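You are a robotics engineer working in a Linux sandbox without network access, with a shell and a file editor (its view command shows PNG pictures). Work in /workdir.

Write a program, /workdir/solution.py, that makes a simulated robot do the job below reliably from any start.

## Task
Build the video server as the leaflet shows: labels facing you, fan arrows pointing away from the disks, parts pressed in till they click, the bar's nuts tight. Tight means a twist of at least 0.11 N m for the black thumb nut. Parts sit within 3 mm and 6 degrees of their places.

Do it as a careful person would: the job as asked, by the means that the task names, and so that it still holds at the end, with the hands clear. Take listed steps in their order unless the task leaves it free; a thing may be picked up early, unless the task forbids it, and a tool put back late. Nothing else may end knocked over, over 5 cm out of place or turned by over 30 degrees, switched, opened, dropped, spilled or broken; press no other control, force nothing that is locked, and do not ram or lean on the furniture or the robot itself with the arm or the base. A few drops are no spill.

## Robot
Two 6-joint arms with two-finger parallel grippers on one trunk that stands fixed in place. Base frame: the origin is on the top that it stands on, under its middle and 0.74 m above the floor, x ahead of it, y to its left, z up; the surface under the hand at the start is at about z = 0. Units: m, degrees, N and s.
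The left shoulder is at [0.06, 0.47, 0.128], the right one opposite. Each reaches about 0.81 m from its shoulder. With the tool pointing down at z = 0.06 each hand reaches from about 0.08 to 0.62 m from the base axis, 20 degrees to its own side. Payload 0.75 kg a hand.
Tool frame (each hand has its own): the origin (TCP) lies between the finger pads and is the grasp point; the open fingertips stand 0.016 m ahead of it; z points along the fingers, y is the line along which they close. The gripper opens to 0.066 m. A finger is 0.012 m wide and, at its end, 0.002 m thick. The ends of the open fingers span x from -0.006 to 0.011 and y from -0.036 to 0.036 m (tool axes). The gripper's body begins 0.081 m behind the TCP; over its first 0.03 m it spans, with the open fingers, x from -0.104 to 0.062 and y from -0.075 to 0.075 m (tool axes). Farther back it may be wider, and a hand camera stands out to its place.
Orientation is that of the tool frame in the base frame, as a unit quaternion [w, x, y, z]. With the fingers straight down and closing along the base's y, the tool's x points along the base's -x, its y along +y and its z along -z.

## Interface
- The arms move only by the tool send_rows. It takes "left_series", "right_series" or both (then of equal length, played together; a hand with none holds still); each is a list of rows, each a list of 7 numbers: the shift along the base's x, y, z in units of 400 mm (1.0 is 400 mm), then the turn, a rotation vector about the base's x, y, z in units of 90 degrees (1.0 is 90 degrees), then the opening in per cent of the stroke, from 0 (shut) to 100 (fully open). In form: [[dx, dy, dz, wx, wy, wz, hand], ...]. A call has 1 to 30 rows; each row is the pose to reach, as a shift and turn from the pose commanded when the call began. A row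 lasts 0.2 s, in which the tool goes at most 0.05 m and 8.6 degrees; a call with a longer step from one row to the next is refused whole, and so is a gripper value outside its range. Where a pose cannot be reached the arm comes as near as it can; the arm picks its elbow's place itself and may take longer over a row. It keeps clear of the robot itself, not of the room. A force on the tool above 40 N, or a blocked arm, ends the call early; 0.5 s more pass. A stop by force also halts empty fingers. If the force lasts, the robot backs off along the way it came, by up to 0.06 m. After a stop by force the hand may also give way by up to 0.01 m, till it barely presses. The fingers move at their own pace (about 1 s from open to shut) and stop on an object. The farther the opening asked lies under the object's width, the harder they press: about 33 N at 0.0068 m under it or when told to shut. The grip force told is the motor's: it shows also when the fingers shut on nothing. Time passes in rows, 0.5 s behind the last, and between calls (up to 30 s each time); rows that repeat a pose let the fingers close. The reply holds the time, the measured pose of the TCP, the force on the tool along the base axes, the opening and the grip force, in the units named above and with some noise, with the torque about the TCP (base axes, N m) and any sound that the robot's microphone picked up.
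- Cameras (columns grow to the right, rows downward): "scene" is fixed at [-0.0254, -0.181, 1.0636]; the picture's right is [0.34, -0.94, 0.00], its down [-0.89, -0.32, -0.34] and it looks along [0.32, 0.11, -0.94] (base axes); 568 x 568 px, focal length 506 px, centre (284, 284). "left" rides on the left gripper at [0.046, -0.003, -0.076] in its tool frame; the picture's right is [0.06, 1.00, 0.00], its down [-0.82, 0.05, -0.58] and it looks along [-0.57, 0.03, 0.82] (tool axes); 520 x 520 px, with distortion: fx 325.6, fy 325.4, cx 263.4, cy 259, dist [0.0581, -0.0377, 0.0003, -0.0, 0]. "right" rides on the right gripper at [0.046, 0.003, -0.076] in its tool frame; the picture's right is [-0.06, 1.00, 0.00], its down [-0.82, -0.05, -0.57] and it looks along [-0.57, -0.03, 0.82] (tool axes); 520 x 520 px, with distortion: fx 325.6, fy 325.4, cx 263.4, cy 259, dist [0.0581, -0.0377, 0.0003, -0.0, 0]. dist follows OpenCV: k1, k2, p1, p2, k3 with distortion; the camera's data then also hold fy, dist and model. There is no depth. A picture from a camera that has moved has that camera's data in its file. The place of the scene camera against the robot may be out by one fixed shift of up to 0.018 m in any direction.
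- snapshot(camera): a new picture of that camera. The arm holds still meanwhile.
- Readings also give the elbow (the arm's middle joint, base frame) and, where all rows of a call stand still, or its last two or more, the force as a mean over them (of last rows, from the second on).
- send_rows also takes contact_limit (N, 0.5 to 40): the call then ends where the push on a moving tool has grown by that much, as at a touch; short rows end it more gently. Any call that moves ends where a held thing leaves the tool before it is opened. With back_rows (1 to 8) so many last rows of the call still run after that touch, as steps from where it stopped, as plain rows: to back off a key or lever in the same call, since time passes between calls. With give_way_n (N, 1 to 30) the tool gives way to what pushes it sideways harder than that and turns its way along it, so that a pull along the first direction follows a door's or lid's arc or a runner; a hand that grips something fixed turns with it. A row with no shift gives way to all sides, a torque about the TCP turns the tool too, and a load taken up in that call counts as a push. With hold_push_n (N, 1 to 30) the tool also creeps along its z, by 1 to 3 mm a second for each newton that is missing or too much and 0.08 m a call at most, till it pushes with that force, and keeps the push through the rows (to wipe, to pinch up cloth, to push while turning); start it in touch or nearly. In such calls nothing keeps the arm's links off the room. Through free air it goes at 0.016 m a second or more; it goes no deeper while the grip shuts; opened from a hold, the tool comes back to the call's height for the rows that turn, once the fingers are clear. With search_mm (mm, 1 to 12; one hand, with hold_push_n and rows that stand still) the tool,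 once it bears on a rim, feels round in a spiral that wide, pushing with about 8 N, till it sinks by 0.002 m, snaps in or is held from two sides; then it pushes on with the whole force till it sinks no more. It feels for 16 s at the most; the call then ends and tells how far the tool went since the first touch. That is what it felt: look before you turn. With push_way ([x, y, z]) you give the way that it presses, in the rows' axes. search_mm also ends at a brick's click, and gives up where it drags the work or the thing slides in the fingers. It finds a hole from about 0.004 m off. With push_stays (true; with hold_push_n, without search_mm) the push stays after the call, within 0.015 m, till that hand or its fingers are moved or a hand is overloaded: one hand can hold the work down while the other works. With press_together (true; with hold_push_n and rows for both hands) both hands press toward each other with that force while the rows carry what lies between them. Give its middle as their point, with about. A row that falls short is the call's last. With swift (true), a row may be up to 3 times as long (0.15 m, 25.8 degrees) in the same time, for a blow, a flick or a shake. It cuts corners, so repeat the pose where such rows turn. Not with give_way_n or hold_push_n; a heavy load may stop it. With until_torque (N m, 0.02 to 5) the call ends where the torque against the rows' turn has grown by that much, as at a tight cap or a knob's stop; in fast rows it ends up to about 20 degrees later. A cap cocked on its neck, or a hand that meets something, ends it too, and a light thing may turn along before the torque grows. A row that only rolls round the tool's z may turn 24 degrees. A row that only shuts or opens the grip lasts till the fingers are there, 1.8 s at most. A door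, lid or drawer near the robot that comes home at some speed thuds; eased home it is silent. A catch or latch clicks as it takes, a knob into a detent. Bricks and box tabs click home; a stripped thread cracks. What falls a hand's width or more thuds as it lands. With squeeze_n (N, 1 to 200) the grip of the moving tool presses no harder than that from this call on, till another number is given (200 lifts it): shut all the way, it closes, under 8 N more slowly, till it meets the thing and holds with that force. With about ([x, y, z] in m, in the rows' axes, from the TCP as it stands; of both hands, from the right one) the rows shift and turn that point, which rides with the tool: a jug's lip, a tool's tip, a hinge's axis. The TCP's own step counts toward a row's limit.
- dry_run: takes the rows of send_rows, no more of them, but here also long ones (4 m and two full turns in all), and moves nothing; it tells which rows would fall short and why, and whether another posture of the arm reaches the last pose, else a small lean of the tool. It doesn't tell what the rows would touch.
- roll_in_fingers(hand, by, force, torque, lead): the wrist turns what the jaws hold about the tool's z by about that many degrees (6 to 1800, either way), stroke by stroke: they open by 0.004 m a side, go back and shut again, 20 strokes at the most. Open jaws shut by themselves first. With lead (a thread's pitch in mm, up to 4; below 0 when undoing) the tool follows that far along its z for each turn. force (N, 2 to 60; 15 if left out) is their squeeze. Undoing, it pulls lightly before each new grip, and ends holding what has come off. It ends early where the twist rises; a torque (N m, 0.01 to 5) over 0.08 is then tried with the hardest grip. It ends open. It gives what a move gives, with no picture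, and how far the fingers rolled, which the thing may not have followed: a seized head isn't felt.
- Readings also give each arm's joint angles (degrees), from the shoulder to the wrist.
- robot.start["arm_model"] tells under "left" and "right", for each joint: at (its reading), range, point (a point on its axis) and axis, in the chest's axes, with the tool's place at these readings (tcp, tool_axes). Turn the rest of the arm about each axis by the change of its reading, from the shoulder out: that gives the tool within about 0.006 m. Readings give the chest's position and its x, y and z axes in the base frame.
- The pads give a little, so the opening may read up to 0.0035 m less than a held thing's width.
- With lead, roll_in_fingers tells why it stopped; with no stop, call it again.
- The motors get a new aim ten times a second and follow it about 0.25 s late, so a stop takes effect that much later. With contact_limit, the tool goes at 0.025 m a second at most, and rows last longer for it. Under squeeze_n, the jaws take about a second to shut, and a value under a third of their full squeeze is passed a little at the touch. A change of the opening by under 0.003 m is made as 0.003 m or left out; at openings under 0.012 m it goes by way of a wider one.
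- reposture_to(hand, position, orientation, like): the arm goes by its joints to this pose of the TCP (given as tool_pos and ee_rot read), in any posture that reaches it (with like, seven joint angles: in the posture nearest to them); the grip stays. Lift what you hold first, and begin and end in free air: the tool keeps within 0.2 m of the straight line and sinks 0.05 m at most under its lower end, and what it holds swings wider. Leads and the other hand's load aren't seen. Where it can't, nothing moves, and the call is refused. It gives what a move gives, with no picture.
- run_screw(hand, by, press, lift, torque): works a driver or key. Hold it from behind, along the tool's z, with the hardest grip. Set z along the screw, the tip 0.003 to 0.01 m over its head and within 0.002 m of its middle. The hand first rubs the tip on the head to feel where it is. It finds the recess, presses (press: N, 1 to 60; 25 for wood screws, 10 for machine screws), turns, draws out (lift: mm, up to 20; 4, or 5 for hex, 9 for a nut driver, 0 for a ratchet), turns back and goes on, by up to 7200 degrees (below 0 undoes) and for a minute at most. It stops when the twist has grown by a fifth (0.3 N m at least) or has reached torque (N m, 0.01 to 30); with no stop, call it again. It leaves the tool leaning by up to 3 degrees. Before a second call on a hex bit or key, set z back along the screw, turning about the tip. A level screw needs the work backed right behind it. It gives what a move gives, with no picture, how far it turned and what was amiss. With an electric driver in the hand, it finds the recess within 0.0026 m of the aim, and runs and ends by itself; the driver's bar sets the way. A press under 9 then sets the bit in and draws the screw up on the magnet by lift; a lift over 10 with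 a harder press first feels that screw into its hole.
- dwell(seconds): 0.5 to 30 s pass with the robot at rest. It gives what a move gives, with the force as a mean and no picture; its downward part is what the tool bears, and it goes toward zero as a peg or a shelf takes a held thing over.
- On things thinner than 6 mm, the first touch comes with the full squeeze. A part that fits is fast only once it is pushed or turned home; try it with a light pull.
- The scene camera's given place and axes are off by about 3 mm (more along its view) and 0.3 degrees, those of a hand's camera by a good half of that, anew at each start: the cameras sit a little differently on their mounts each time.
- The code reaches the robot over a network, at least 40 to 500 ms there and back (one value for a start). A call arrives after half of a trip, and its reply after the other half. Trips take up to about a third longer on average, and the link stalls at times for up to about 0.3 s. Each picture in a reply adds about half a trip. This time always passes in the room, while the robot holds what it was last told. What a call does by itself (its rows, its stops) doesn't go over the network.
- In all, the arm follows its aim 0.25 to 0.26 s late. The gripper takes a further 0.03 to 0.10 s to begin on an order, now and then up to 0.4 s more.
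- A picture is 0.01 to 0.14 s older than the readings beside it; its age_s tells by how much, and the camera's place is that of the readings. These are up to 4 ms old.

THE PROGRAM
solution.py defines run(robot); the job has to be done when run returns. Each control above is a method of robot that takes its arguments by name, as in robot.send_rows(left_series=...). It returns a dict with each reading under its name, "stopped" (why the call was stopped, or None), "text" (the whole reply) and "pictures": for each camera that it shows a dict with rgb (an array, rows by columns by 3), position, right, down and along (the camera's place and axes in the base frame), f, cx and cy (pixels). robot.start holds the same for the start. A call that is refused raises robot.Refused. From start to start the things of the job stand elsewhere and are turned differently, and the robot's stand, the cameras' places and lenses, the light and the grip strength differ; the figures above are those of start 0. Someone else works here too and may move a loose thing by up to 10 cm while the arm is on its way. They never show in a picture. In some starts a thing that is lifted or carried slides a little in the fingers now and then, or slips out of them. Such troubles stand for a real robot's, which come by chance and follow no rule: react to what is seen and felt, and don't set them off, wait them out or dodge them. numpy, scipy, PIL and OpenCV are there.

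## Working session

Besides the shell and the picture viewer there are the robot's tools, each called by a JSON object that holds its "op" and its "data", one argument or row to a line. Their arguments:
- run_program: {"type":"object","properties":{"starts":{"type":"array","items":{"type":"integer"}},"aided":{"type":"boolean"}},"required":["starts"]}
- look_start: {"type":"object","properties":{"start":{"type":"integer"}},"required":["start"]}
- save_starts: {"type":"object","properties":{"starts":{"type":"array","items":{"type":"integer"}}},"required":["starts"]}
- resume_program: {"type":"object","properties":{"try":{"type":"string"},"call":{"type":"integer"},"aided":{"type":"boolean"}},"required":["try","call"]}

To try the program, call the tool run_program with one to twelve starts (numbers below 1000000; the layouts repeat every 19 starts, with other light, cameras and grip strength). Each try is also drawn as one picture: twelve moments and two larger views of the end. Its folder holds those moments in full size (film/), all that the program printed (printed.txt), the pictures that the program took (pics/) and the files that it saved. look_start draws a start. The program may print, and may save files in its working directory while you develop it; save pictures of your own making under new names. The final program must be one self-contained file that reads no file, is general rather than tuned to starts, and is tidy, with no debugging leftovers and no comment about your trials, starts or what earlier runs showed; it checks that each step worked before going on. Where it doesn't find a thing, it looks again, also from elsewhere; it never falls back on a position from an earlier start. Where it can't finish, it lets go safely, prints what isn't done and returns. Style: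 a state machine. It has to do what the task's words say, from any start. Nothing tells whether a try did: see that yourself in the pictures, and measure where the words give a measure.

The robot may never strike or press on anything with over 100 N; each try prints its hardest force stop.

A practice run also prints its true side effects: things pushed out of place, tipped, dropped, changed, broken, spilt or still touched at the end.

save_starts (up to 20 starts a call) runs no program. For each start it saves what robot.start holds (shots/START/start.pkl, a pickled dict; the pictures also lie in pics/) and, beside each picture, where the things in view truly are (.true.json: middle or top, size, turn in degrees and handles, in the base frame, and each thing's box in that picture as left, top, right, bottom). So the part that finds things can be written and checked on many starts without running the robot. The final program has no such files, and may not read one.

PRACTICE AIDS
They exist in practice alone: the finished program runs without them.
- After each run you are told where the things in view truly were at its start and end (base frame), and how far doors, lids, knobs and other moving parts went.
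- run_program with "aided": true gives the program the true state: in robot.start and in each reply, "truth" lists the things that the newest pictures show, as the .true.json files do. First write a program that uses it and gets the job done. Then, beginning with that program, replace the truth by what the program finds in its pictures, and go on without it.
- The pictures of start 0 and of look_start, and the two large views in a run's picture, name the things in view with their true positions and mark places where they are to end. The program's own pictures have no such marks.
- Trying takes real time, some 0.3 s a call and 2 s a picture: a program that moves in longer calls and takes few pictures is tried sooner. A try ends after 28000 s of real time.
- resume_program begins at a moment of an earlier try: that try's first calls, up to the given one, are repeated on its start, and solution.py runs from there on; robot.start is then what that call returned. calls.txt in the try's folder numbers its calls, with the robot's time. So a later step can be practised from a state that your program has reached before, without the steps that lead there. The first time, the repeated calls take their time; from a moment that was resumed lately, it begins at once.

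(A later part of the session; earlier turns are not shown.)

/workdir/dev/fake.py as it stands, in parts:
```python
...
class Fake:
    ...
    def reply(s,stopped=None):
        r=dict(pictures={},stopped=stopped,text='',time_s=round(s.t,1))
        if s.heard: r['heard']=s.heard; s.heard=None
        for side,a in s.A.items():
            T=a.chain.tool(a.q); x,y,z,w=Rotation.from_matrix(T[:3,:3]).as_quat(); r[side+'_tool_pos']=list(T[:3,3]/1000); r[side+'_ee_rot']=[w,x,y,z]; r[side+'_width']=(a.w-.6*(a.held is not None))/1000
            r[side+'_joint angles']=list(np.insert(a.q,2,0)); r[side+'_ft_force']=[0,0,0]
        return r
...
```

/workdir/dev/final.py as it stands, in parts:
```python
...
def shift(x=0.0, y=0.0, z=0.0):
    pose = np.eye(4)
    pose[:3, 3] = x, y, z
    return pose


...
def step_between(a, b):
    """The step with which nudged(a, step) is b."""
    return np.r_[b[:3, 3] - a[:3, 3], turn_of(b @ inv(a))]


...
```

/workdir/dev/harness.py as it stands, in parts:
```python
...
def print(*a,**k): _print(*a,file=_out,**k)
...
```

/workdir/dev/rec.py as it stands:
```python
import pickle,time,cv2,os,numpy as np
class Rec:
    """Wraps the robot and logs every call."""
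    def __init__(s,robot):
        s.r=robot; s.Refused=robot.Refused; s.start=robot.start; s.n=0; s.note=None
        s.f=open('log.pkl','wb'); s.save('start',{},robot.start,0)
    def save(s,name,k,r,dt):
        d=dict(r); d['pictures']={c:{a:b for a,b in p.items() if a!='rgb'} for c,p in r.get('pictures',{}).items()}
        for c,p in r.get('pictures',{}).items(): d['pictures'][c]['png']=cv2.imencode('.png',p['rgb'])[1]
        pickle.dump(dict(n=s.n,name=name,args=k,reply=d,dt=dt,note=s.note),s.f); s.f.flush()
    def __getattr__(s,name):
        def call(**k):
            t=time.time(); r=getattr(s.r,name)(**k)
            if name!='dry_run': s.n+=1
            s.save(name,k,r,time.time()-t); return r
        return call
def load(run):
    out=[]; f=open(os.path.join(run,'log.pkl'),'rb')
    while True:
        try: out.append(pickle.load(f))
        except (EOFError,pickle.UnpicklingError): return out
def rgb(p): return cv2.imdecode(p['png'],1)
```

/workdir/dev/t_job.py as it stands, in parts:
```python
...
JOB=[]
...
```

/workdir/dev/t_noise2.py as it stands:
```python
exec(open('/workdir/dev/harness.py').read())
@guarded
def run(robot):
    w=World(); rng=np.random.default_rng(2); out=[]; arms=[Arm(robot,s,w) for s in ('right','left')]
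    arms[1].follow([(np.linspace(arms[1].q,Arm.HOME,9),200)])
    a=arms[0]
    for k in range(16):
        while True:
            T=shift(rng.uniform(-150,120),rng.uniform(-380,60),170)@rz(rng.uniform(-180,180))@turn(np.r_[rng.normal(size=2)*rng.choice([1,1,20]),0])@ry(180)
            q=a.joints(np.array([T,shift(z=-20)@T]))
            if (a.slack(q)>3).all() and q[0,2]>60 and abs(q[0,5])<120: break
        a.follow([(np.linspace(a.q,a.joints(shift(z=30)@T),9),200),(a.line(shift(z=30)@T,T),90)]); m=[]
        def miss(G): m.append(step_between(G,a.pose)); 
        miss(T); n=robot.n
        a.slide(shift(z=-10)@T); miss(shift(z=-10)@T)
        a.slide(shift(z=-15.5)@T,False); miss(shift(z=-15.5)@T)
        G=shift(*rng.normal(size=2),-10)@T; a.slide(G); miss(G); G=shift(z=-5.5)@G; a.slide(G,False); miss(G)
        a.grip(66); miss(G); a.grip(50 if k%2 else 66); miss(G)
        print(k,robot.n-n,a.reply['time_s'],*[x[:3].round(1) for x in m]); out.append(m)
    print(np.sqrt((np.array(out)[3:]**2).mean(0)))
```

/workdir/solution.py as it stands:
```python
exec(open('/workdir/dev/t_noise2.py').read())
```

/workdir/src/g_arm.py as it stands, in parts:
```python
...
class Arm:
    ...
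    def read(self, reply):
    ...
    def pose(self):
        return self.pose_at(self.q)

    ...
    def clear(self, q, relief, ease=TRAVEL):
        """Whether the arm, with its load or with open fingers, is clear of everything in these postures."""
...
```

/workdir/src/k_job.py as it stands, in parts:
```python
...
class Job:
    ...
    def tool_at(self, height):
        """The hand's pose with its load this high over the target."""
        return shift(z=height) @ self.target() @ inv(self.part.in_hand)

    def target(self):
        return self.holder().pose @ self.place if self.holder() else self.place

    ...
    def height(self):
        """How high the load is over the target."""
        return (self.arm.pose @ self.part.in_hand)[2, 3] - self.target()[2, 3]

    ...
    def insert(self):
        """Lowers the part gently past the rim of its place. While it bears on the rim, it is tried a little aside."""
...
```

```bash
cd /workdir; cat > dev/t_bias.py <<'E'
exec(open('/workdir/dev/t_job.py').read())
_rng=np.random.default_rng(5); _ins=Job.insert; _H=[]
def _insert(self):
    a=_rng.uniform(0,2*np.pi); d=_rng.uniform(1.0,2.0)*np.array([np.cos(a),np.sin(a),0]); R=self.arm.pose[:3,:3]
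    self.part.in_hand=shift(*d@R)@self.part.in_hand; print('      bias',d[:2].round(1)); _H.clear(); _H.append(self.part.in_hand)
    try: return _ins(self)
    finally: _H.clear()
_insert.__name__='insert'; Job.insert=_insert
_sl=Arm.slide
def _slide(self,goal,free=True):
    _sl(self,goal,free); j=JOB[0]
    if _H and not free and goal[2,3]<j.tool_at(j.part.kind.fitting.entry)[2,3]:
        print('      probe %4d off %s to entry %.1f miss %s F %s'%(j.robot.n,(goal@_H[0]-j.target())[:2,3].round(1),j.height()-j.part.kind.fitting.entry,step_between(goal,self.pose).round(1),self.reply.get(self.side+'_ft_force')))
Arm.slide=_slide
E
echo "exec(open('/workdir/dev/t_bias.py').read())" > solution.py; cp -r src runs/016_src
```

```text
(no output)
```

{"op": "run_program", "data": {
  "starts": [29,30]
}}

```text
start 29: the program ran to its end; ended at 475 s after 372 calls; force stops 11, the hardest at 76 N; side effects: none; picture: runs/016_start29/film.png
truly, at the start (base frame, m): disk clamp bar middle [0.345, 0.185, 0.02], turned -90.0 degrees; heat sink middle [0.486, -0.164, 0.022], turned -91.0 degrees; red disk drive middle [0.33, 0.285, 0.046], turned -90.0 degrees; yellow disk drive middle [0.42, 0.285, 0.046], turned -90.0 degrees; green disk drive middle [0.285, 0.285, 0.046], turned -90.0 degrees; blue disk drive middle [0.375, 0.285, 0.046], turned -90.0 degrees; black thumb nut middle [0.586, 0.24, 0.006], turned 134.0 degrees; case fan middle [0.28, -0.225, 0.038], turned -90.0 degrees; push pin middle [0.434, -0.344, 0.015], turned -36.0 degrees; black thumb nut middle [0.466, 0.299, 0.014], turned -33.0 degrees; case fan middle [0.257, -0.409, 0.019], turned -90.0 degrees; memory module middle [0.28, -0.325, 0.023], turned -90.0 degrees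; memory module middle [0.322, -0.325, 0.023], turned -90.0 degrees; camera power card middle [0.367, -0.33, 0.034], turned -90.0 degrees; video server chassis middle [0.335, -0.017, 0.058], turned -90.0 degrees; video server kit board middle [0.355, -0.02, 0.017], turned -90.0 degrees
truly, at the end (base frame, m): disk clamp bar middle [0.345, 0.185, 0.02], turned -90.0 degrees; heat sink middle [0.271, -0.109, 0.034], turned -90.0 degrees; red disk drive middle [0.33, 0.285, 0.046], turned -90.0 degrees; yellow disk drive middle [0.42, 0.285, 0.046], turned -90.0 degrees; green disk drive middle [0.285, 0.285, 0.046], turned -90.0 degrees; blue disk drive middle [0.375, 0.285, 0.046], turned -90.0 degrees; black thumb nut middle [0.586, 0.24, 0.006], turned 134.0 degrees; case fan middle [0.28, -0.225, 0.038], turned -90.0 degrees; push pin middle [0.271, -0.146, 0.03], turned 165.0 degrees; black thumb nut middle [0.466, 0.299, 0.014], turned -33.0 degrees; case fan middle [0.257, -0.409, 0.019], turned -90.0 degrees; push pin middle [0.154, -0.1, 0.006], turned 151.0 degrees; memory module middle [0.28, -0.325, 0.023], turned -90.0 degrees; memory module middle [0.322, -0.325, 0.023], turned -90.0 degrees; camera power card middle [0.367, -0.33, 0.034], turned -90.0 degrees; power module middle [0.46, -0.437, 0.017], turned -151.0 degrees
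left 14 setbacks 10 cpu 23 rss 261

start 30: the program ran to its end; ended at 636 s after 549 calls; force stops 0; side effects: none; picture: runs/016_start30/film.png
truly, at the start (base frame, m): disk clamp bar middle [0.294, 0.185, 0.02], turned -90.0 degrees; heat sink middle [0.414, -0.224, 0.022], turned -90.0 degrees; red disk drive middle [0.279, 0.285, 0.046], turned -90.0 degrees; yellow disk drive middle [0.368, 0.285, 0.046], turned -90.0 degrees; green disk drive middle [0.234, 0.285, 0.046], turned -90.0 degrees; blue disk drive middle [0.324, 0.285, 0.046], turned -90.0 degrees; black thumb nut middle [0.185, 0.329, 0.014], turned -177.0 degrees; case fan middle [0.538, -0.379, 0.013], turned 40.0 degrees; black thumb nut middle [0.414, 0.147, 0.014], turned 93.0 degrees; case fan middle [0.369, -0.476, 0.013], turned 8.0 degrees; push pin middle [0.173, -0.375, 0.015], turned -14.0 degrees; memory module middle [0.23, -0.325, 0.023], turned -90.0 degrees; memory module middle [0.272, -0.325, 0.023], turned -90.0 degrees; camera power card middle [0.317, -0.33, 0.034], turned -90.0 degrees; power module middle [0.077, -0.313, 0.013], turned 143.0 degrees; video server chassis middle [0.284, -0.017, 0.058], turned -90.0 degrees
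truly, at the end (base frame, m): disk clamp bar middle [0.294, 0.185, 0.02], turned -90.0 degrees; heat sink middle [0.221, -0.11, 0.034], turned -90.0 degrees; red disk drive middle [0.279, 0.285, 0.046], turned -90.0 degrees; yellow disk drive middle [0.368, 0.285, 0.046], turned -90.0 degrees; green disk drive middle [0.234, 0.285, 0.046], turned -90.0 degrees; blue disk drive middle [0.324, 0.285, 0.046], turned -90.0 degrees; black thumb nut middle [0.185, 0.329, 0.014], turned -177.0 degrees; case fan middle [0.538, -0.379, 0.013], turned 40.0 degrees; push pin middle [0.194, -0.047, 0.021], turned -32.0 degrees; black thumb nut middle [0.414, 0.147, 0.014], turned 93.0 degrees; case fan middle [0.369, -0.476, 0.013], turned 8.0 degrees; push pin middle [0.221, -0.146, 0.03], turned 38.0 degrees; memory module middle [0.23, -0.325, 0.023], turned -90.0 degrees; memory module middle [0.272, -0.325, 0.023], turned -90.0 degrees; camera power card middle [0.317, -0.33, 0.034], turned -90.0 degrees; power module middle [0.077, -0.313, 0.013], turned 143.0 degrees
left 14 setbacks 5 cpu 35 rss 260
```

```bash
cd /workdir; sed -n '19,400p' runs/016_start29/out.txt | cut -c1-210 | head -120
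```

```text
  43   70.5 cpu  0.3 r approach heat sink [ 151.1 -144.6   22.4] up [-0.  0.  1.] share 0.88 ev [0.]
  50   77.6 cpu  0.0 r grasp    width 39.1 miss [ 0.7  0.2  0.3  0.2 -0.3 -0.1]
  52   81.8 cpu  0.5 r carry    share 0.76 in hand [ 0.5 -0.  -0.1  0.  -0.4  0.1] ev [0.]
      bias [ 0.6 -1.7]
      probe   61 off [0. 0.] to entry -2.1 miss [ 0.1 -0.4  1.9  0.1 -0.2 -0. ] F [0.8, 1.4, 9.1]
      probe   73 off [-0.   1.1] to entry -1.2 miss [-0.1 -0.   2.8  0.2  0.   0.3] F [-0.8, -0.7, 8.3]
      probe   80 off [ 0.  -1.1] to entry -2.3 miss [-0.5  0.5  1.7  0.1  0.1 -0. ] F [1.3, 0.5, 7.6]
  80  105.2 cpu  0.1 r insert   height 2.1 miss [-0.5  0.5  0.   0.1  0.1 -0. ] clicked False F [1.3, 0.5, 7.6]
  81  106.0 cpu  0.0 r lower    height -1.0 miss [ 0.7 -0.3 -0.  -0.1 -0.   0.1] clicked False F [1.4, 2.4, 8.1]
  84  109.4 cpu  0.0 r release  
The heat sink is in.
  86  110.6 cpu  0.1 r check    
  86  110.6 cpu  0.2 r plan     push pin right w13 ->spot [-180.  -80.    7.] cost 18.9 tilt 0/0 q [[27, 21, 102, -1, 57, 6], [76, 16, 111, -1, 53, 15]]
  88  114.7 cpu  0.2 r approach push pin [  99.1 -267.7   14.4] up [ 1. -0.  0.] share 0.88 ev [0.]
  95  121.5 cpu  0.0 r grasp    width 11.5 miss [-0.  -0.3 -1.  -0.1  0.3  0.1]
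  97  126.1 cpu  0.2 r carry    share 0.49 in hand [-0.6  0.2 -0.5 -0.1 -0.8 -0.2] ev [0.]
  98  127.1 cpu  0.0 r set_down height -1.0 miss [-0.2  0.2  0.  -0.1  0.1  0.1] clicked False F [1.1, 3.2, 3.6]
 101  130.5 cpu  0.0 r release  
 101  130.5 cpu  0.1 r plan     push pin right w13 ->rack [ 135. -290.   19.] cost 12.8 tilt 53/38 q [[89, 9, 148, -139, 34, 160], [11, 45, 67, 22, 98, 36]]
 104  137.9 cpu  0.2 r approach push pin [-179.9  -80.2    6.2] up [ 1. -0.  0.] share 0.87 ev [0.]
      ! stopped (right hand): the force on the tool passed its limit at 73 N (the readings are fro | None | []
 107  142.4 cpu  0.0 r grasp    width 21.0 miss [  1.1 -18.9   5.1 -12.1   8.3  -3.9]
Trouble in grasp: the arm was stopped: stopped (right hand): the force on the tool passed its limit at 73 N (the readings are from after the stop); the commanded pose is now the measured one
 109  144.4 cpu  0.0 r recover  
 109  144.4 cpu  0.2 r plan     push pin right w13 ->spot [-220.  -80.    7.] cost 20.4 tilt 0/0 q [[20, 19, 105, -1, 56, -35], [82, 17, 110, -1, 53, 20]]
 111  149.0 cpu  0.2 r approach push pin [  98.8 -324.2   14.4] up [ 1.  0. -0.] share 0.76 ev [0.]
 116  154.1 cpu  0.0 r grasp    width 11.5 miss [-0.1 -0.2 -0.6 -0.1  0.2 -0.1]
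 118  159.2 cpu  0.1 r carry    share 0.50 in hand [-1.  -0.1 -0.2  0.  -2.1 -0.3] ev [0.]
 120  161.0 cpu  0.0 r set_down height -0.7 miss [-1.4 -0.7 -0.  -0.1 -0.   0.2] clicked False F [-1.9, -12.4, 4.1]
 123  164.4 cpu  0.0 r release  
 123  164.4 cpu  0.1 r plan     push pin right w13 ->rack [ 135. -340.   19.] cost 16.2 tilt 38/53 q [[76, 41, 77, 9, 98, 13], [31, 47, 70, -35, 104, 139]]
 125  167.3 cpu  0.2 r approach push pin [-222.1  -80.6    6.4] up [-1. -0.  0.] share 1.00 ev [0.]
 132  174.1 cpu  0.0 r grasp    width 11.5 miss [-0.5  0.   1.   0.1  0.1 -0.1]
      moved tray [ 1.6 -1.  -0.3]
 135  183.0 cpu  0.2 r carry    share 0.75 in hand [-0.5 -0.2  0.8  0.1  0.   0.1] ev [0.]
      bias [-1.3 -0.1]
      probe  140 off [0. 0.] to entry 1.1 miss [ 0.6 -0.1  5.1 -0.1 -0.2 -0.2] F [0.7, 3.0, 9.8]
      probe  151 off [-0.3 -1.1] to entry 0.9 miss [ 0.  -0.   4.9 -0.  -0.2 -0.2] F [1.0, 2.7, 10.1]
      probe  161 off [0.3 1.1] to entry 0.9 miss [ 0.2  0.4  4.8 -0.4 -0.2 -0. ] F [-7.6, -2.6, 11.6]
      probe  169 off [ 1.1 -0.3] to entry 1.3 miss [-0.  -0.1  5.3 -0.2  0.1  0.1] F [-0.7, 1.2, 11.1]
      probe  179 off [-1.1  0.3] to entry -4.5 miss [-0.6  0.  -0.5  0.1  0.4  0.1] F [3.1, 2.2, 4.6]
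 179  219.1 cpu  0.1 r insert   height 4.5 miss [-0.6  0.  -0.   0.1  0.4  0.1] clicked False F [3.1, 2.2, 4.6]
 180  219.9 cpu  0.0 r lower    height 1.1 miss [-0.3 -0.2 -0.  -0.1  0.2  0.1] clicked False F [0.5, 1.9, 9.0]
 183  223.7 cpu  0.0 r release  
 183  223.7 cpu  0.0 r plan     push pin right w13 ->seat [ -64. -126.   30.] cost 1.6 tilt 0/0 q [[15, 22, 98, -1, 60, -1], [58, 15, 107, -1, 58, -34]]
      moved tray [-0.3  1.5  0.1]
 185  228.8 cpu  0.2 r approach push pin [ 134.8 -340.1   19.5] up [ 0. -0.  1.] share 0.99 ev [0.]
 190  234.1 cpu  0.0 r grasp    width 11.3 miss [-0.6 -0.3 -0.8 -0.2  0.1  0. ]
 192  239.3 cpu  0.3 r carry    share 0.91 in hand [-1.5 -0.2 -0.9  0.2 -1.9  0. ] ev [0.]
      bias [1.3 0.5]
      probe  196 off [0. 0.] to entry -1.4 miss [-0.3 -0.1  2.6 -0.1 -0.   0.2] F [0.9, 2.1, 14.5]
      probe  204 off [-0.   1.1] to entry -1.3 miss [-0.1 -0.1  2.7  0.2 -0.  -0.2] F [-2.8, -5.5, 9.7]
      probe  217 off [ 0.  -1.1] to entry -1.5 miss [-0.2 -0.3  2.5  0.1 -0.1  0.1] F [-0.8, -2.1, 10.7]
      probe  226 off [-1.1 -0. ] to entry -1.3 miss [ 0.2 -0.2  2.7  0.1  0.1 -0.1] F [0.0, -0.8, 11.8]
      probe  235 off [1.1 0. ] to entry -2.3 miss [ 0.6  0.6  1.7  0.1  0.1 -0.1] F [1.8, 2.8, 5.8]
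      probe  247 off [-1.1  1.1] to entry -1.5 miss [-0.5  0.4  2.5  0.   0.1 -0.1] F [0.5, 1.4, 12.0]
      probe  257 off [1.1 1.1] to entry -2.6 miss [ 0.5 -0.3  1.5  0.1 -0.1  0.1] F [1.3, 0.8, 7.5]
 257  292.9 cpu  0.2 r insert   height 6.4 miss [ 0.5 -0.3  0.   0.1 -0.1  0.1] clicked False F [1.3, 0.8, 7.5]
 258  293.6 cpu  0.0 r lower    height 5.4 miss [ 0.3 -0.2  0.   0.2 -0.2  0.1] clicked False F [0.4, 0.6, 9.7]
      ! None | snap | []
 259  295.9 cpu  0.0 r press    height -0.6 miss [ 0.6 -0.4  0.   0.1  0.   0.1] clicked True F [1.8, 3.2, 8.7]
 262  299.2 cpu  0.0 r release  
The push pin is in.
 264  300.6 cpu  0.2 r check    
 266  303.0 cpu  0.1 r examine  push pin [-180.1  -79.5    6.4] up [ 1. -0. -0.] share 0.99 ev [0.]
 266  303.0 cpu  0.0 r plan     push pin right w13 ->seat [-64. -54.  30.] cost 6.7 tilt 53/38 q [[87, 9, 148, -143, 33, 162], [75, 43, 67, -27, 97, -44]]
 269  311.5 cpu  0.2 r approach push pin [-180.   -80.1    6.2] up [ 1. -0.  0.] share 0.88 ev [0.]
      ! stopped (right hand): the force on the tool passed its limit at 70 N (the readings are fro | None | []
 273  316.9 cpu  0.0 r grasp    width 20.6 miss [ -1.8 -21.1   3.6 -13.3   9.5  -1.6]
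Trouble in grasp: the arm was stopped: stopped (right hand): the force on the tool passed its limit at 70 N (the readings are from after the stop); the commanded pose is now the measured one
 275  318.9 cpu  0.0 r recover  
 277  321.1 cpu  0.2 r examine  push pin [-180.3  -79.6    6.4] up [1. 0. 0.] share 0.76 ev [0.]
 277  321.1 cpu  0.0 r plan     push pin right w13 ->seat [-64. -54.  30.] cost 6.7 tilt 52/38 q [[88, 9, 148, -142, 33, 161], [75, 44, 67, -27, 97, -44]]
 280  329.1 cpu  0.2 r approach push pin [-179.9  -80.     6.2] up [ 1. -0.  0.] share 0.89 ev [0.]
      ! stopped (right hand): the force on the tool passed its limit at 47 N (the readings are fro | None | []
 284  334.3 cpu  0.0 r grasp    width 21.2 miss [  1.  -21.3   3.8 -11.9   5.1  -2.7]
Trouble in grasp: the arm was stopped: stopped (right hand): the force on the tool passed its limit at 47 N (the readings are from after the stop); the commanded pose is now the measured one
 286  336.3 cpu  0.0 r recover  
 288  338.5 cpu  0.2 r examine  push pin [-180.1  -80.     6.4] up [ 1. -0.  0.] share 0.77 ev [0.]
 288  338.5 cpu  0.0 r plan     push pin right w13 ->seat [-64. -54.  30.] cost 6.7 tilt 52/38 q [[88, 9, 148, -140, 33, 161], [75, 43, 67, -27, 97, -44]]
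 291  345.1 cpu  0.2 r approach push pin [-180.   -80.     6.2] up [ 1. -0.  0.] share 0.88 ev [0.]
      ! stopped (right hand): the force on the tool passed its limit at 66 N (the readings are fro | None | []
 294  349.6 cpu  0.0 r grasp    width 21.0 miss [ -0.8 -19.    4.2 -12.8   8.2  -2.5]
Trouble in grasp: the arm was stopped: stopped (right hand): the force on the tool passed its limit at 66 N (the readings are from after the stop); the commanded pose is now the measured one
 296  351.6 cpu  0.0 r recover  
 298  353.8 cpu  0.2 r examine  push pin [-180.3  -79.5    6.4] up [1. 0. 0.] share 0.76 ev [0.]
 298  353.8 cpu  0.0 r plan     push pin right w13 ->seat [-64. -54.  30.] cost 6.7 tilt 52/38 q [[88, 9, 148, -142, 33, 161], [75, 43, 67, -27, 97, -44]]
 301  362.0 cpu  0.2 r approach push pin [-179.9  -80.1    6.2] up [ 1. -0.  0.] share 0.86 ev [0.]
      ! stopped (right hand): the force on the tool passed its limit at 46 N (the readings are fro | None | []
 305  367.2 cpu  0.0 r grasp    width 20.6 miss [ -0.5 -20.6   4.  -12.    5.1  -2.2]
Trouble in grasp: the arm was stopped: stopped (right hand): the force on the tool passed its limit at 46 N (the readings are from after the stop); the commanded pose is now the measured one
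 307  369.2 cpu  0.0 r recover  
 309  371.4 cpu  0.2 r examine  push pin [-180.   -79.9    6.4] up [ 1. -0.  0.] share 0.78 ev [0.]
 309  371.4 cpu  0.0 r plan     push pin right w13 ->seat [-64. -54.  30.] cost 6.7 tilt 52/38 q [[88, 9, 148, -141, 33, 161], [75, 43, 67, -27, 97, -44]]
 312  378.0 cpu  0.2 r approach push pin [-179.9  -80.     6.2] up [ 1. -0.  0.] share 0.88 ev [0.]
      ! stopped (right hand): the force on the tool passed its limit at 47 N (the readings are fro | None | []
 315  382.4 cpu  0.0 r grasp    width 21.0 miss [ -0.2 -19.5   4.1 -11.7   5.2  -2.5]
Trouble in grasp: the arm was stopped: stopped (right hand): the force on the tool passed its limit at 47 N (the readings are from after the stop); the commanded pose is now the measured one
 317  384.4 cpu  0.0 r recover  
 319  386.6 cpu  0.2 r examine  push pin [-179.9  -79.7    6.4] up [ 1. -0.  0.] share 0.80 ev [0.]
 319  386.6 cpu  0.0 r plan     push pin right w13 ->seat [-64. -54.  30.] cost 6.7 tilt 52/38 q [[88, 9, 148, -142, 33, 161], [75, 43, 67, -27, 97, -44]]
 322  393.1 cpu  0.2 r approach push pin [-179.9  -80.     6.2] up [ 1. -0.  0.] share 0.86 ev [0.]
      ! stopped (right hand): the force on the tool passed its limit at 76 N (the readings are fro | None | []
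 326  398.4 cpu  0.0 r grasp    width 21.2 miss [ -0.5 -19.6   4.4 -12.8   8.5  -2.9]
Trouble in grasp: the arm was stopped: stopped (right hand): the force on the tool passed its limit at 76 N (the readings are from after the stop); the commanded pose is now the measured one
 328  400.4 cpu  0.0 r recover  
 330  402.6 cpu  0.2 r examine  push pin [-180.4  -79.7    6.4] up [ 1. -0.  0.] share 0.73 ev [0.]
 330  402.6 cpu  0.0 r plan     push pin right w13 ->seat [-64. -54.  30.] cost 6.7 tilt 52/38 q [[88, 9, 148, -142, 33, 161], [75, 43, 67, -27, 97, -44]]
 333  410.6 cpu  0.2 r approach push pin [-179.9  -80.1    6.3] up [ 1. -0.  0.] share 0.88 ev [0.]
      ! stopped (right hand): the force on the tool passed its limit at 76 N (the readings are fro | None | []
 337  415.9 cpu  0.0 r grasp    width 21.2 miss [ -2.5 -18.6   4.8 -12.6   8.3  -3. ]
Trouble in grasp: the arm was stopped: stopped (right hand): the force on the tool passed its limit at 76 N (the readings are from after the stop); the commanded pose is now the measured one
 339  417.9 cpu  0.0 r recover  
 341  420.3 cpu  0.2 r examine  push pin [-180.4  -79.3    6.4] up [ 1. -0.  0.] share 0.75 ev [0.]
 341  420.3 cpu  0.0 r plan     push pin right w13 ->seat [-64. -54.  30.] cost 6.7 tilt 52/38 q [[88, 9, 148, -142, 33, 161], [75, 44, 67, -27, 97, -44]]
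 344  428.3 cpu  0.2 r approach push pin [-179.8  -80.1    6.2] up [ 1. -0.  0.] share 0.82 ev [0.]
      ! stopped (right hand): the force on the tool passed its limit at 72 N (the readings are fro | None | []
 348  433.6 cpu  0.0 r grasp    width 21.4 miss [ -2.3 -19.9   3.8 -13.    8.4  -2. ]
Trouble in grasp: the arm was stopped: stopped (right hand): the force on the tool passed its limit at 72 N (the readings are from after the stop); the commanded pose is now the measured one
 350  435.6 cpu  0.0 r recover  
```

```bash
cd /workdir; python - <<'E'
import sys; sys.path.insert(0,'/workdir/dev')
import rec,numpy as np
L=rec.load('/workdir/runs/016_start29')
for n in (103,105,106,107,108,270,271,272,273):
    e=L[n]; r=e['reply']; print(n,e['name'],{k:np.round(v,3).tolist() for k,v in e['args'].items() if k in('position',)},r.get('time_s'),r.get('right_joint angles'),r.get('right_tool_pos'))
print(L[106]['reply']['text'][:600]); print(L[107]['reply']['text'][:900])
E
sed -n 1,62p src/e_kinematics.py
```

```text
103 snapshot {} None None None
105 send_rows {} 139.3 [88.6, -2.2, 0.0, 146.4, -121.4, 25.5, 139.7] [0.1425, -0.1066, 0.0665]
106 reposture_to {'position': [0.145, -0.107, 0.043]} 140.3 [88.2, 3.3, 0.0, 147.2, -131.8, 28.9, 151.1] [0.1432, -0.1063, 0.042]
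107 reposture_to {'position': [0.145, -0.108, 0.018]} 142.4 [84.7, 1.7, 0.0, 143.7, -93.0, 15.6, 113.8] [0.1455, -0.1264, 0.0224]
108 reposture_to {'position': [0.147, -0.125, 0.026]} 143.2 [84.7, 1.7, 0.0, 143.8, -92.9, 15.7, 114.5] [0.1458, -0.1267, 0.0222]
270 send_rows {} 313.0 [87.4, -3.3, 0.0, 146.8, -124.6, 23.4, 140.4] [0.1423, -0.1079, 0.069]
271 reposture_to {'position': [0.144, -0.108, 0.069]} 313.8 [87.4, -2.8, 0.0, 147.1, -126.2, 24.3, 142.4] [0.1433, -0.1078, 0.0674]
272 reposture_to {'position': [0.142, -0.108, 0.044]} 314.8 [87.7, 2.6, 0.0, 147.7, -133.2, 27.8, 151.9] [0.1423, -0.1082, 0.0428]
273 reposture_to {'position': [0.142, -0.108, 0.018]} 316.9 [83.8, 1.1, 0.0, 143.9, -88.4, 13.0, 107.3] [0.1424, -0.129, 0.0211]
time_s: 140.3
left_tool_pos: [0.2767, 0.4319, 0.2791]
left_ee_rot: [0.0, 0.085, 0.996, 0.002]
left_ft_force: [0.3, 0.0, 0.2]
left_moment: [-0.04, 0.0, 0.0]
left_width: 0.0659
left_finger_force: 0.0
left_joint angles: [10.2, -25.4, 0.0, 105.0, -0.2, 100.5, 0.3]
left_elbow: [-0.0139, 0.4831, 0.425]
right_tool_pos: [0.1432, -0.1063, 0.042]
right_ee_rot: [0.385, -0.467, 0.764, 0.222]
right_ft_force: [-0.5, 1.8, 4.9]
right_moment: [-0.22, 0.28, 0.04]
right_width: 0.021
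right_finger_force: 0.0
right_joint angles: [88.2, 3.3, 0.0, 147.2, -131.8, 28.9, 151.1]
right_elbow: [0.0619, -0.393, 0.4241]
ches
time_s: 142.4
left_tool_pos: [0.2766, 0.4319, 0.2791]
left_ee_rot: [0.0, 0.085, 0.996, 0.002]
left_ft_force: [0.3, 0.4, -0.2]
left_moment: [0.02, -0.03, 0.0]
left_width: 0.0659
left_finger_force: 0.1
left_joint angles: [10.2, -25.4, 0.0, 105.0, -0.2, 100.5, 0.3]
left_elbow: [-0.0139, 0.4831, 0.425]
right_tool_pos: [0.1455, -0.1264, 0.0224]
right_ee_rot: [0.286, -0.465, 0.822, 0.161]
right_ft_force: [1.4, 1.7, 2.6]
right_moment: [0.0, 0.27, 0.13]
right_width: 0.021
right_finger_force: 0.1
right_joint angles: [84.7, 1.7, 0.0, 143.7, -93.0, 15.6, 113.8]
right_elbow: [0.0659, -0.402, 0.4259]
chest position: [0.0002, -0.0, 0.1281]
chest axes: [[1.0, 0.0, 0.0], [0.0, 1.0, 0.0], [0.0, 0.0, 1.0]]
stops so far: 1, the hardest at 73 N
stopped (right hand): the force on the tool passed its limit at 73 N (the readings are from after the stop); the commanded pose is now the measured one
# ----------------------------------------------------------------------------
# An arm's kinematics, and its calibration against the kit
# ----------------------------------------------------------------------------

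def spin(axis, angles):
    """Rotation matrices about a main axis, for any array of angles."""
    c, s = np.cos(rad(angles)), np.sin(rad(angles))
    i, j = (axis + 1) % 3, (axis + 2) % 3
    matrices = np.zeros(np.shape(angles) + (3, 3))
    matrices[..., axis, axis] = 1
    matrices[..., i, i], matrices[..., j, j], matrices[..., j, i], matrices[..., i, j] = c, c, s, -s
    return matrices


class Chain:
    """The six joints of one arm, in the robot's base frame. All methods take arrays."""

    UPPER, FORE, HAND, CRANK = 305.85, 300.0, 199.7, 11.227
    LOW, HIGH = np.array([-175, -104, 2, -175, 10, -175.0]), np.array([175, 70, 178, 175, 126, 175.0])
    TO_TOOL = ry(90)[:3, :3]

    def __init__(self, side):
        self.sign = 1 if side == "right" else -1
        self.shoulder = np.array([60.0, -470.0 * self.sign, 128.0])

    def links(self, q):
        """The tool's pose, and a point and the direction of each joint's axis."""
        q, sign = np.moveaxis(q, -1, 0), self.sign
        waist = spin(2, sign * q[0])
        upper, fore = waist @ spin(1, q[1] + self.CRANK - 90), waist @ spin(1, q[1] + q[2] - 90)
        rolled = fore @ spin(0, sign * q[3])
        hand = rolled @ spin(1, q[4]) @ spin(0, sign * q[5])
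        elbow = self.shoulder + self.UPPER * upper[..., 0]
        wrist = elbow + self.FORE * fore[..., 0]
        pose = np.zeros(q.shape[1:] + (4, 4))
        pose[..., :3, :3], pose[..., :3, 3], pose[..., 3, 3] = hand @ self.TO_TOOL, wrist + self.HAND * hand[..., 0], 1
        shoulder = np.broadcast_to(self.shoulder, elbow.shape)
        points = np.stack([shoulder, shoulder, elbow, wrist, wrist, wrist], -2)
        axes = np.stack([sign * waist[..., 2], waist[..., 1], waist[..., 1],
                         sign * fore[..., 0], rolled[..., 1], sign * hand[..., 0]], -2)
        return pose, points, axes

    def tool(self, q):
        return self.links(q)[0]

    def jacobian(self, q, point):
        """The step of a frame at this point of the hand for a degree of each joint."""
        _, points, axes = self.links(q)
        return np.c_[rad(np.cross(axes, point - points)), axes].T

    def joints(self, pose):
        """Joint angles for a tool pose; not a number where it is out of reach."""
        wrist = pose[..., :3, 3] - self.HAND * pose[..., :3, 2] - self.shoulder
        heading = deg(np.arctan2(wrist[..., 1], wrist[..., 0]))
        cosine = ((wrist ** 2).sum(-1) - self.UPPER ** 2 - self.FORE ** 2) / (2 * self.UPPER * self.FORE)
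        bend = np.arccos(np.where(np.abs(cosine) <= 1, cosine, np.nan))
        rise = np.arctan2(wrist[..., 2], np.hypot(wrist[..., 0], wrist[..., 1]))
        rise = rise + np.arctan2(self.FORE * np.sin(bend), self.UPPER + self.FORE * np.cos(bend))
        lean, bend = 90 - deg(rise) - self.CRANK, deg(bend) + self.CRANK
        fore = spin(2, heading) @ spin(1, lean + bend - 90)
        m = np.swapaxes(fore, -1, -2) @ pose[..., :3, :3] @ self.TO_TOOL.T
        roll, twist = deg(np.arctan2(m[..., 1, 0], -m[..., 2, 0])), deg(np.arctan2(m[..., 0, 1], m[..., 0, 2]))
```

```bash
cd /workdir; sed -n '19,400p' runs/016_start30/out.txt | cut -c1-190 | grep -v "search  " | head -130
```

```text
  41   62.3 cpu  0.4 r approach heat sink [ 129.3 -205.3   22.3] up [-0.  0.  1.] share 0.90 ev [0.]
  46   67.8 cpu  0.0 r grasp    width 39.1 miss [-0.5 -0.6 -0.1  0.1 -0.1  0.1]
  48   72.4 cpu  0.6 r carry    share 0.75 in hand [-0.9  0.  -0.5  0.2 -0.5  0.1] ev [0.]
      bias [ 0.6 -1.7]
      probe   56 off [0. 0.] to entry -2.8 miss [-0.1 -0.8  1.2 -0.1 -0.   0. ] F [0.8, 0.9, 5.7]
  56   79.4 cpu  0.0 r insert   height 1.6 miss [-0.1 -0.8 -0.  -0.1 -0.   0. ] clicked False F [0.8, 0.9, 5.7]
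  57   80.2 cpu  0.0 r lower    height -0.3 miss [-0.  -0.9 -0.  -0.3 -0.1  0. ] clicked False F [-0.1, -0.2, 6.8]
  60   83.6 cpu  0.0 r release  
The heat sink is in.
  62   85.0 cpu  0.1 r check    
  62   85.0 cpu  0.2 r plan     push pin right w13 ->rack [ 135. -340.   19.] cost 15.6 tilt 38/53 q [[55, 6, 137, -11, 75, -13], [-1, 39, 85, 35, 99, -146]]
  64   88.6 cpu  0.1 r approach push pin [-112.7 -354.8   14.6] up [-1. -0. -0.] share 0.99 ev [0.]
  69   93.8 cpu  0.0 r grasp    width 11.5 miss [-0.2 -0.2 -0.2  0.1 -0.1  0.3]
      moved tray [-2.2  1.   0.2]
  71   99.8 cpu  0.3 r carry    share 1.00 in hand [ 0.4 -0.  -0.1  0.   1.  -0. ] ev [0.]
      bias [-1.3 -0.1]
      probe   80 off [0. 0.] to entry 1.1 miss [ 1.1  0.3  5.1  0.2 -0.6 -0.1] F [-5.5, -0.7, 11.1]
      probe   88 off [-0.8  0.8] to entry 1.4 miss [ 1.1 -0.2  5.4  0.4 -0.3 -0.1] F [1.3, -1.0, 10.3]
      probe  102 off [ 0.8 -0.8] to entry 1.0 miss [ 0.1 -0.4  4.9  0.1  0.2 -0.1] F [-13.9, -0.8, 11.0]
      probe  112 off [-0.8 -0.8] to entry -3.7 miss [ 0.6 -0.5  0.3  0.2 -0.3 -0.1] F [3.2, 0.0, 3.2]
 112  133.0 cpu  0.1 r insert   height 5.3 miss [ 0.6 -0.5  0.   0.2 -0.3 -0.1] clicked False F [3.2, 0.0, 3.2]
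 113  133.8 cpu  0.0 r lower    height 1.2 miss [ 0.2 -0.5 -0.   0.2  0.  -0.1] clicked False F [-3.4, -0.8, 8.6]
 116  137.2 cpu  0.0 r release  
 116  137.2 cpu  0.0 r plan     push pin right w13 ->seat [ -64. -126.   30.] cost 1.6 tilt 0/0 q [[17, 14, 109, 1, 57, 0], [63, 10, 113, 1, 58, -29]]
      moved tray [ 1.8 -0.4 -0.1]
 118  142.2 cpu  0.1 r approach push pin [ 135.8 -339.4   19.1] up [-0.  0.  1.] share 0.98 ev [0.]
 130  152.9 cpu  0.0 r grasp    width 11.5 miss [-0.6  0.4 -0.9  0.1  0.2  0.1]
 132  158.1 cpu  0.3 r carry    share 0.91 in hand [-1.4 -0.  -1.   0.  -2.2  0. ] ev [0.]
      bias [1.3 0.5]
      probe  144 off [0. 0.] to entry -1.0 miss [ 0.2 -0.3  3.  -0.1 -0.  -0.3] F [-0.6, -1.2, 12.7]
      probe  155 off [-0.   1.1] to entry -2.5 miss [ 1.4  0.1  1.5  0.1 -0.  -0. ] F [0.7, 1.1, 7.0]
 155  176.9 cpu  0.1 r insert   height 6.5 miss [ 1.4  0.1  0.   0.1 -0.  -0. ] clicked False F [0.7, 1.1, 7.0]
 156  177.7 cpu  0.0 r lower    height 5.3 miss [ 1.3  0.2 -0.   0.1 -0.2 -0.2] clicked False F [0.9, 0.9, 8.5]
      ! None | snap | []
 157  179.8 cpu  0.0 r press    height -0.4 miss [ 1.3  0.  -0.  -0.3 -0.4 -0.1] clicked True F [2.6, 5.0, 10.5]
 160  183.2 cpu  0.0 r release  
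The push pin is in.
 162  185.0 cpu  0.1 r check    
 162  185.0 cpu  0.1 r plan     push pin right w21 ->spot [-160.   80.    7.] cost 13.5 tilt 5/5 q [[3, 31, 87, -3, 67, 132], [84, 40, 69, -4, 69, 54]]
 165  193.6 cpu  0.2 r approach push pin [ 232.3 -435.1    6.4] up [ 1. -0.  0.] share 1.00 ev [0.]
 175  202.5 cpu  0.0 r grasp    width 19.8 miss [ 0.6 -1.1  0.1 -0.2 -0.2 -0.1]
 178  211.6 cpu  0.4 r carry    share 0.56 in hand [ 0.3  0.5  0.2 -0.1  0.1  0.8] ev [0.]
 180  213.4 cpu  0.0 r set_down height -0.2 miss [ 0.1 -0.4  0.   0.1 -0.   0.1] clicked False F [-0.2, 2.2, 4.5]
 183  217.1 cpu  0.0 r release  
 183  217.1 cpu  0.0 r plan     push pin left w13 ->seat [-64. -54.  30.] cost 6.9 tilt 53/38 q [[95, 14, 140, -122, 34, 150], [77, 27, 96, -27, 22, -141]]
 187  229.6 cpu  0.3 l approach push pin [-157.9   79.2    6.4] up [ 1. -0. -0.] share 0.93 ev [0.]
 199  240.3 cpu  0.0 l grasp    width 11.5 miss [-0.2 -1.4  1.4 -0.3 -0.2 -0.4]
 202  248.9 cpu  0.3 l carry    share 0.69 in hand [ 0.9  0.  -0.1  0.3 -0.3  0.2] ev [0.]
      bias [-0.9  0.6]
      probe  212 off [0. 0.] to entry -1.0 miss [-0.4 -0.2  3.  -0.1 -0.  -0.4] F [-1.3, 1.4, 10.8]
      probe  217 off [-0.6  1. ] to entry -1.7 miss [-0.2 -0.5  2.3  0.  -0.1 -0. ] F [-0.3, 0.1, 7.5]
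      probe  226 off [ 0.6 -1. ] to entry -0.9 miss [ 0.2 -0.3  3.1 -0.1 -0.3 -0.4] F [-0.2, 0.3, 6.8]
      probe  233 off [-1.  -0.6] to entry -1.2 miss [ 0.5  0.5  2.8 -0.   0.1  0.2] F [-0.8, 3.0, 9.9]
      probe  250 off [1.  0.6] to entry -0.9 miss [ 0.9 -0.3  3.  -0.3 -0.3  0.1] F [-0.6, -1.4, 7.4]
      probe  266 off [-1.5  0.4] to entry -0.9 miss [ 0.8 -0.5  3.1 -0.1  0.  -0.1] F [-2.0, 1.0, 9.6]
      probe  283 off [0.4 1.5] to entry -0.6 miss [ 0.4 -0.4  3.3 -0.3 -0.3  0. ] F [-0.8, -0.6, 6.9]
      probe  296 off [-0.4 -1.5] to entry -0.8 miss [ 0.5 -1.3  3.1 -0.3 -0.1  0.2] F [-0.1, -2.1, 8.0]
      probe  301 off [ 1.5 -0.4] to entry -0.8 miss [ 0.3 -0.8  3.2 -0.2 -0.2 -0.1] F [-0.2, -0.1, 7.8]
      probe  307 off [-1.1  1.9] to entry -1.6 miss [-0.1 -1.1  2.3 -0.2 -0.3 -0.2] F [0.8, -1.6, 6.2]
      probe  316 off [ 1.1 -1.9] to entry -0.9 miss [ 0.1 -1.   3.  -0.1 -0.1 -0.3] F [-0.7, 0.0, 7.2]
      probe  330 off [-2.1  1.4] to entry -1.7 miss [ 0.8 -0.1  2.3  0.1  0.   0.3] F [-0.4, -0.1, 7.6]
      probe  343 off [-0.1  2.5] to entry -1.3 miss [-1.1 -1.2  2.6 -0.4  0.1 -0.1] F [-0.9, 0.6, 6.3]
      probe  352 off [ 0.1 -2.5] to entry -1.3 miss [-0.6  1.   2.7  0.1  0.   0.1] F [-1.0, 7.0, 8.3]
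      probe  365 off [ 2.1 -1.4] to entry -1.0 miss [-0.1 -0.9  2.9 -0.3 -0.2 -0.3] F [0.7, -0.5, 6.8]
      probe  377 off [-1.7  2.9] to entry -1.2 miss [ 0.  -0.7  2.8 -0.1 -0.  -0.3] F [0.5, -1.8, 5.6]
      probe  391 off [ 1.7 -2.9] to entry -1.4 miss [ 0.7 -0.6  2.5 -0.2 -0.1 -0. ] F [-0.5, -0.9, 7.5]
      probe  400 off [-2.2  3.8] to entry -1.4 miss [-0.9 -0.5  2.6 -0.   0.  -0.4] F [-0.4, 1.6, 7.3]
      probe  412 off [ 2.2 -3.8] to entry -1.7 miss [ 0.1 -0.5  2.3  0.  -0.3 -0.3] F [-0.4, -1.2, 7.3]
 414  419.4 cpu  0.7 l insert   height 14.5 miss [ 2.5 -4.1  0.   0.2 -0.  -0.2] clicked False F [0.5, -0.6, -8.3]
Trouble in insert: the push pin does not go in
 417  421.8 cpu  0.2 l recover  
 417  421.8 cpu  0.0 l plan     push pin left w12 ->seat [-64. -54.  30.] cost 3.3 tilt 38/36 q [[77, 23, 93, -20, 28, -149], [77, 27, 96, -23, 23, -145]]
 419  424.7 cpu  0.2 l carry    share 0.65 in hand [ 0.1 -0.2  0.2 -0.   0.2 -0.1] ev [0.]
      bias [1.9 0.6]
      probe  426 off [0. 0.] to entry -2.5 miss [ 1.2 -0.1  1.5 -0.1 -0.2  0.1] F [0.3, -0.5, 9.9]
 426  430.6 cpu  0.0 l insert   height 6.5 miss [ 1.2 -0.1 -0.  -0.1 -0.2  0.1] clicked False F [0.3, -0.5, 9.9]
 427  431.4 cpu  0.0 l lower    height 6.7 miss [ 1.4 -0.6 -0.1 -0.3 -0.2  0.2] clicked False F [-0.1, 1.0, 8.6]
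 429  435.2 cpu  0.0 l press    height 5.2 miss [ 1.7 -1.1 -0.2 -0.6 -0.6  0.2] clicked False F [-2.1, 8.1, 27.7]
 432  438.4 cpu  0.0 l release  
 434  439.8 cpu  0.1 l check    
Trouble in check: the push pin has not clicked
 436  442.2 cpu  0.0 l recover  
 440  453.3 cpu  0.2 r examine  push pin [-64.2 -54.   29.8] up [0. 0. 1.] share 0.46 ev [0.]
 440  453.3 cpu  0.0 r plan     push pin right w13 ->seat [-64. -54.  30.] cost 0.8 tilt 15/15 q [[68, 31, 81, -1, 84, -8], [68, 31, 81, -1, 84, -8]]
 442  457.1 cpu  0.2 r approach push pin [-64.2 -54.   29.8] up [-0. -0.  1.] share 0.34 ev [0.]
 448  463.6 cpu  0.0 r grasp    width 21.1 miss [-0.1 -0.4 -1.9 -0.1  0.2 -0.1]
Trouble in grasp: the fingers shut to 21 mm on the push pin
 450  466.0 cpu  0.0 r recover  
 452  467.8 cpu  0.2 r examine  push pin [-64.  -54.7  27.2] up [-0.02 -0.01  1.  ] share 0.59 ev [0.]
 452  467.8 cpu  0.0 r plan     push pin right w13 ->seat [-64. -54.  30.] cost 0.3 tilt 6/8 q [[68, 25, 91, -2, 71, -23], [69, 26, 89, -2, 73, -22]]
 454  470.1 cpu  0.2 r approach push pin [-64.  -54.7  27.2] up [-0.02 -0.01  1.  ] share 0.36 ev [0.]
 462  478.7 cpu  0.0 r grasp    width 21.1 miss [ 0.1 -0.2 -0.  -0.1 -0.2 -0. ]
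Trouble in grasp: the fingers shut to 21 mm on the push pin
 464  480.9 cpu  0.0 r recover  
 466  482.4 cpu  0.2 r examine  push pin [-64.  -54.7  27.2] up [-0.02 -0.01  1.  ] share 0.34 ev [0.]
      ! None | None | ["right hand out of reach, approached as far as the arm can: row 8 (row 8: the arm would meet the robot's body; short by 0"]
Trouble in search: the arm was stopped: fell short
 519  579.4 cpu  0.0 r recover  
The push pin was not found.
Not done: the push pin.
Not done: the memory module.
Not done: the memory module.
Not done: the camera power card.
Not done: the power module.
Not done: the case fan.
Not done: the case fan.
Not done: the red disk.
Not done: the yellow disk.
Not done: the green disk.
Not done: the blue disk.
Not done: the disk clamp bar.
Not done: the thumb nut.
Not done: the thumb nut.
 549  636.0 cpu  0.0 r finish   
 549  636.0 cpu  0.0 r give_up  
END left 14 setbacks 5 cpu 35 rss 260
```

```bash
cd /workdir; cat > /tmp/q.py <<'E'
import sys,glob,collections,re; sys.path.insert(0,'/workdir/dev')
import rec
C=collections.Counter()
for f in sorted(glob.glob('/workdir/runs/0*_start*')):
    try: L=rec.load(f)
    except Exception: continue
    for e in L:
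        if 'search_mm' in e['args']:
            t=e['reply']['text'].split('\n'); x=[l for l in t if not re.match(r'(left|right|chest|time)',l)]
            C[(e['args']['search_mm'],re.sub(r'[\d.]+','#',' | '.join(x))[:330])]+=1
for k,n in C.most_common(): print(n,k)
E
python /tmp/q.py
```

```text
12 (3, 'the right tool went since the first touch: [#, #, -#]')
11 (4, 'the right tool went since the first touch: [-#, -#, -#] | stopped in row # (right hand): it sank and bears again, or is held from two sides; the commanded pose is now the measured one')
5 (4, 'the left tool went since the first touch: [-#, -#, -#] | stopped in row # (left hand): it sank and bears again, or is held from two sides; the commanded pose is now the measured one')
4 (4, 'the left tool went since the first touch: [-#, #, -#] | heard: snap | stopped in row # (left hand): it sank and bears again, or is held from two sides; the commanded pose is now the measured one')
3 (3, 'the right tool went since the first touch: [#, -#, -#]')
2 (4, 'the right tool went since the first touch: [#, -#, -#] | stopped in row # (right hand): it sank and bears again, or is held from two sides; the commanded pose is now the measured one')
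2 (4, 'the right tool went since the first touch: [-#, -#, -#] | heard: snap | stopped in row # (right hand): it sank and bears again, or is held from two sides; the commanded pose is now the measured one')
2 (4, 'the left tool went since the first touch: [-#, #, -#] | stopped in row # (left hand): it sank and bears again, or is held from two sides; the commanded pose is now the measured one')
2 (4, 'the left tool went since the first touch: [#, #, -#]')
2 (3, 'the left tool went since the first touch: [-#, -#, -#]')
1 (4, 'the right tool went since the first touch: [-#, #, -#]')
1 (4, 'the right tool went since the first touch: [#, #, -#] | heard: snap | stopped in row # (right hand): it sank and bears again, or is held from two sides; the commanded pose is now the measured one')
1 (4, 'the left tool went since the first touch: [#, -#, -#] | heard: snap | stopped in row # (left hand): it sank and bears again, or is held from two sides; the commanded pose is now the measured one')
1 (4, 'the left tool went since the first touch: [#, #, -#] | stopped in row # (left hand): it sank and bears again, or is held from two sides; the commanded pose is now the measured one')
1 (4, 'the left tool went since the first touch: [#, #, -#] | heard: snap | stopped in row # (left hand): it sank and bears again, or is held from two sides; the commanded pose is now the measured one')
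1 (3, 'the left tool went since the first touch: [#, #, -#] | stops so far: #, the hardest at # N')
1 (3, 'the left tool went since the first touch: [#, -#, -#]')
1 (4, 'the right tool went since the first touch: [-#, #, -#] | heard: snap | stopped in row # (right hand): it sank and bears again, or is held from two sides; the commanded pose is now the measured one')
1 (3, 'the right tool went since the first touch: [-#, #, -#]')
1 (3, 'the right tool went since the first touch: [-#, -#, -#]')
1 (3, 'the right tool went since the first touch: [-#, -#, #]')
1 (4, 'the left tool went since the first touch: [#, -#, -#] | stopped in row # (left hand): it sank and bears again, or is held from two sides; the commanded pose is now the measured one')
```

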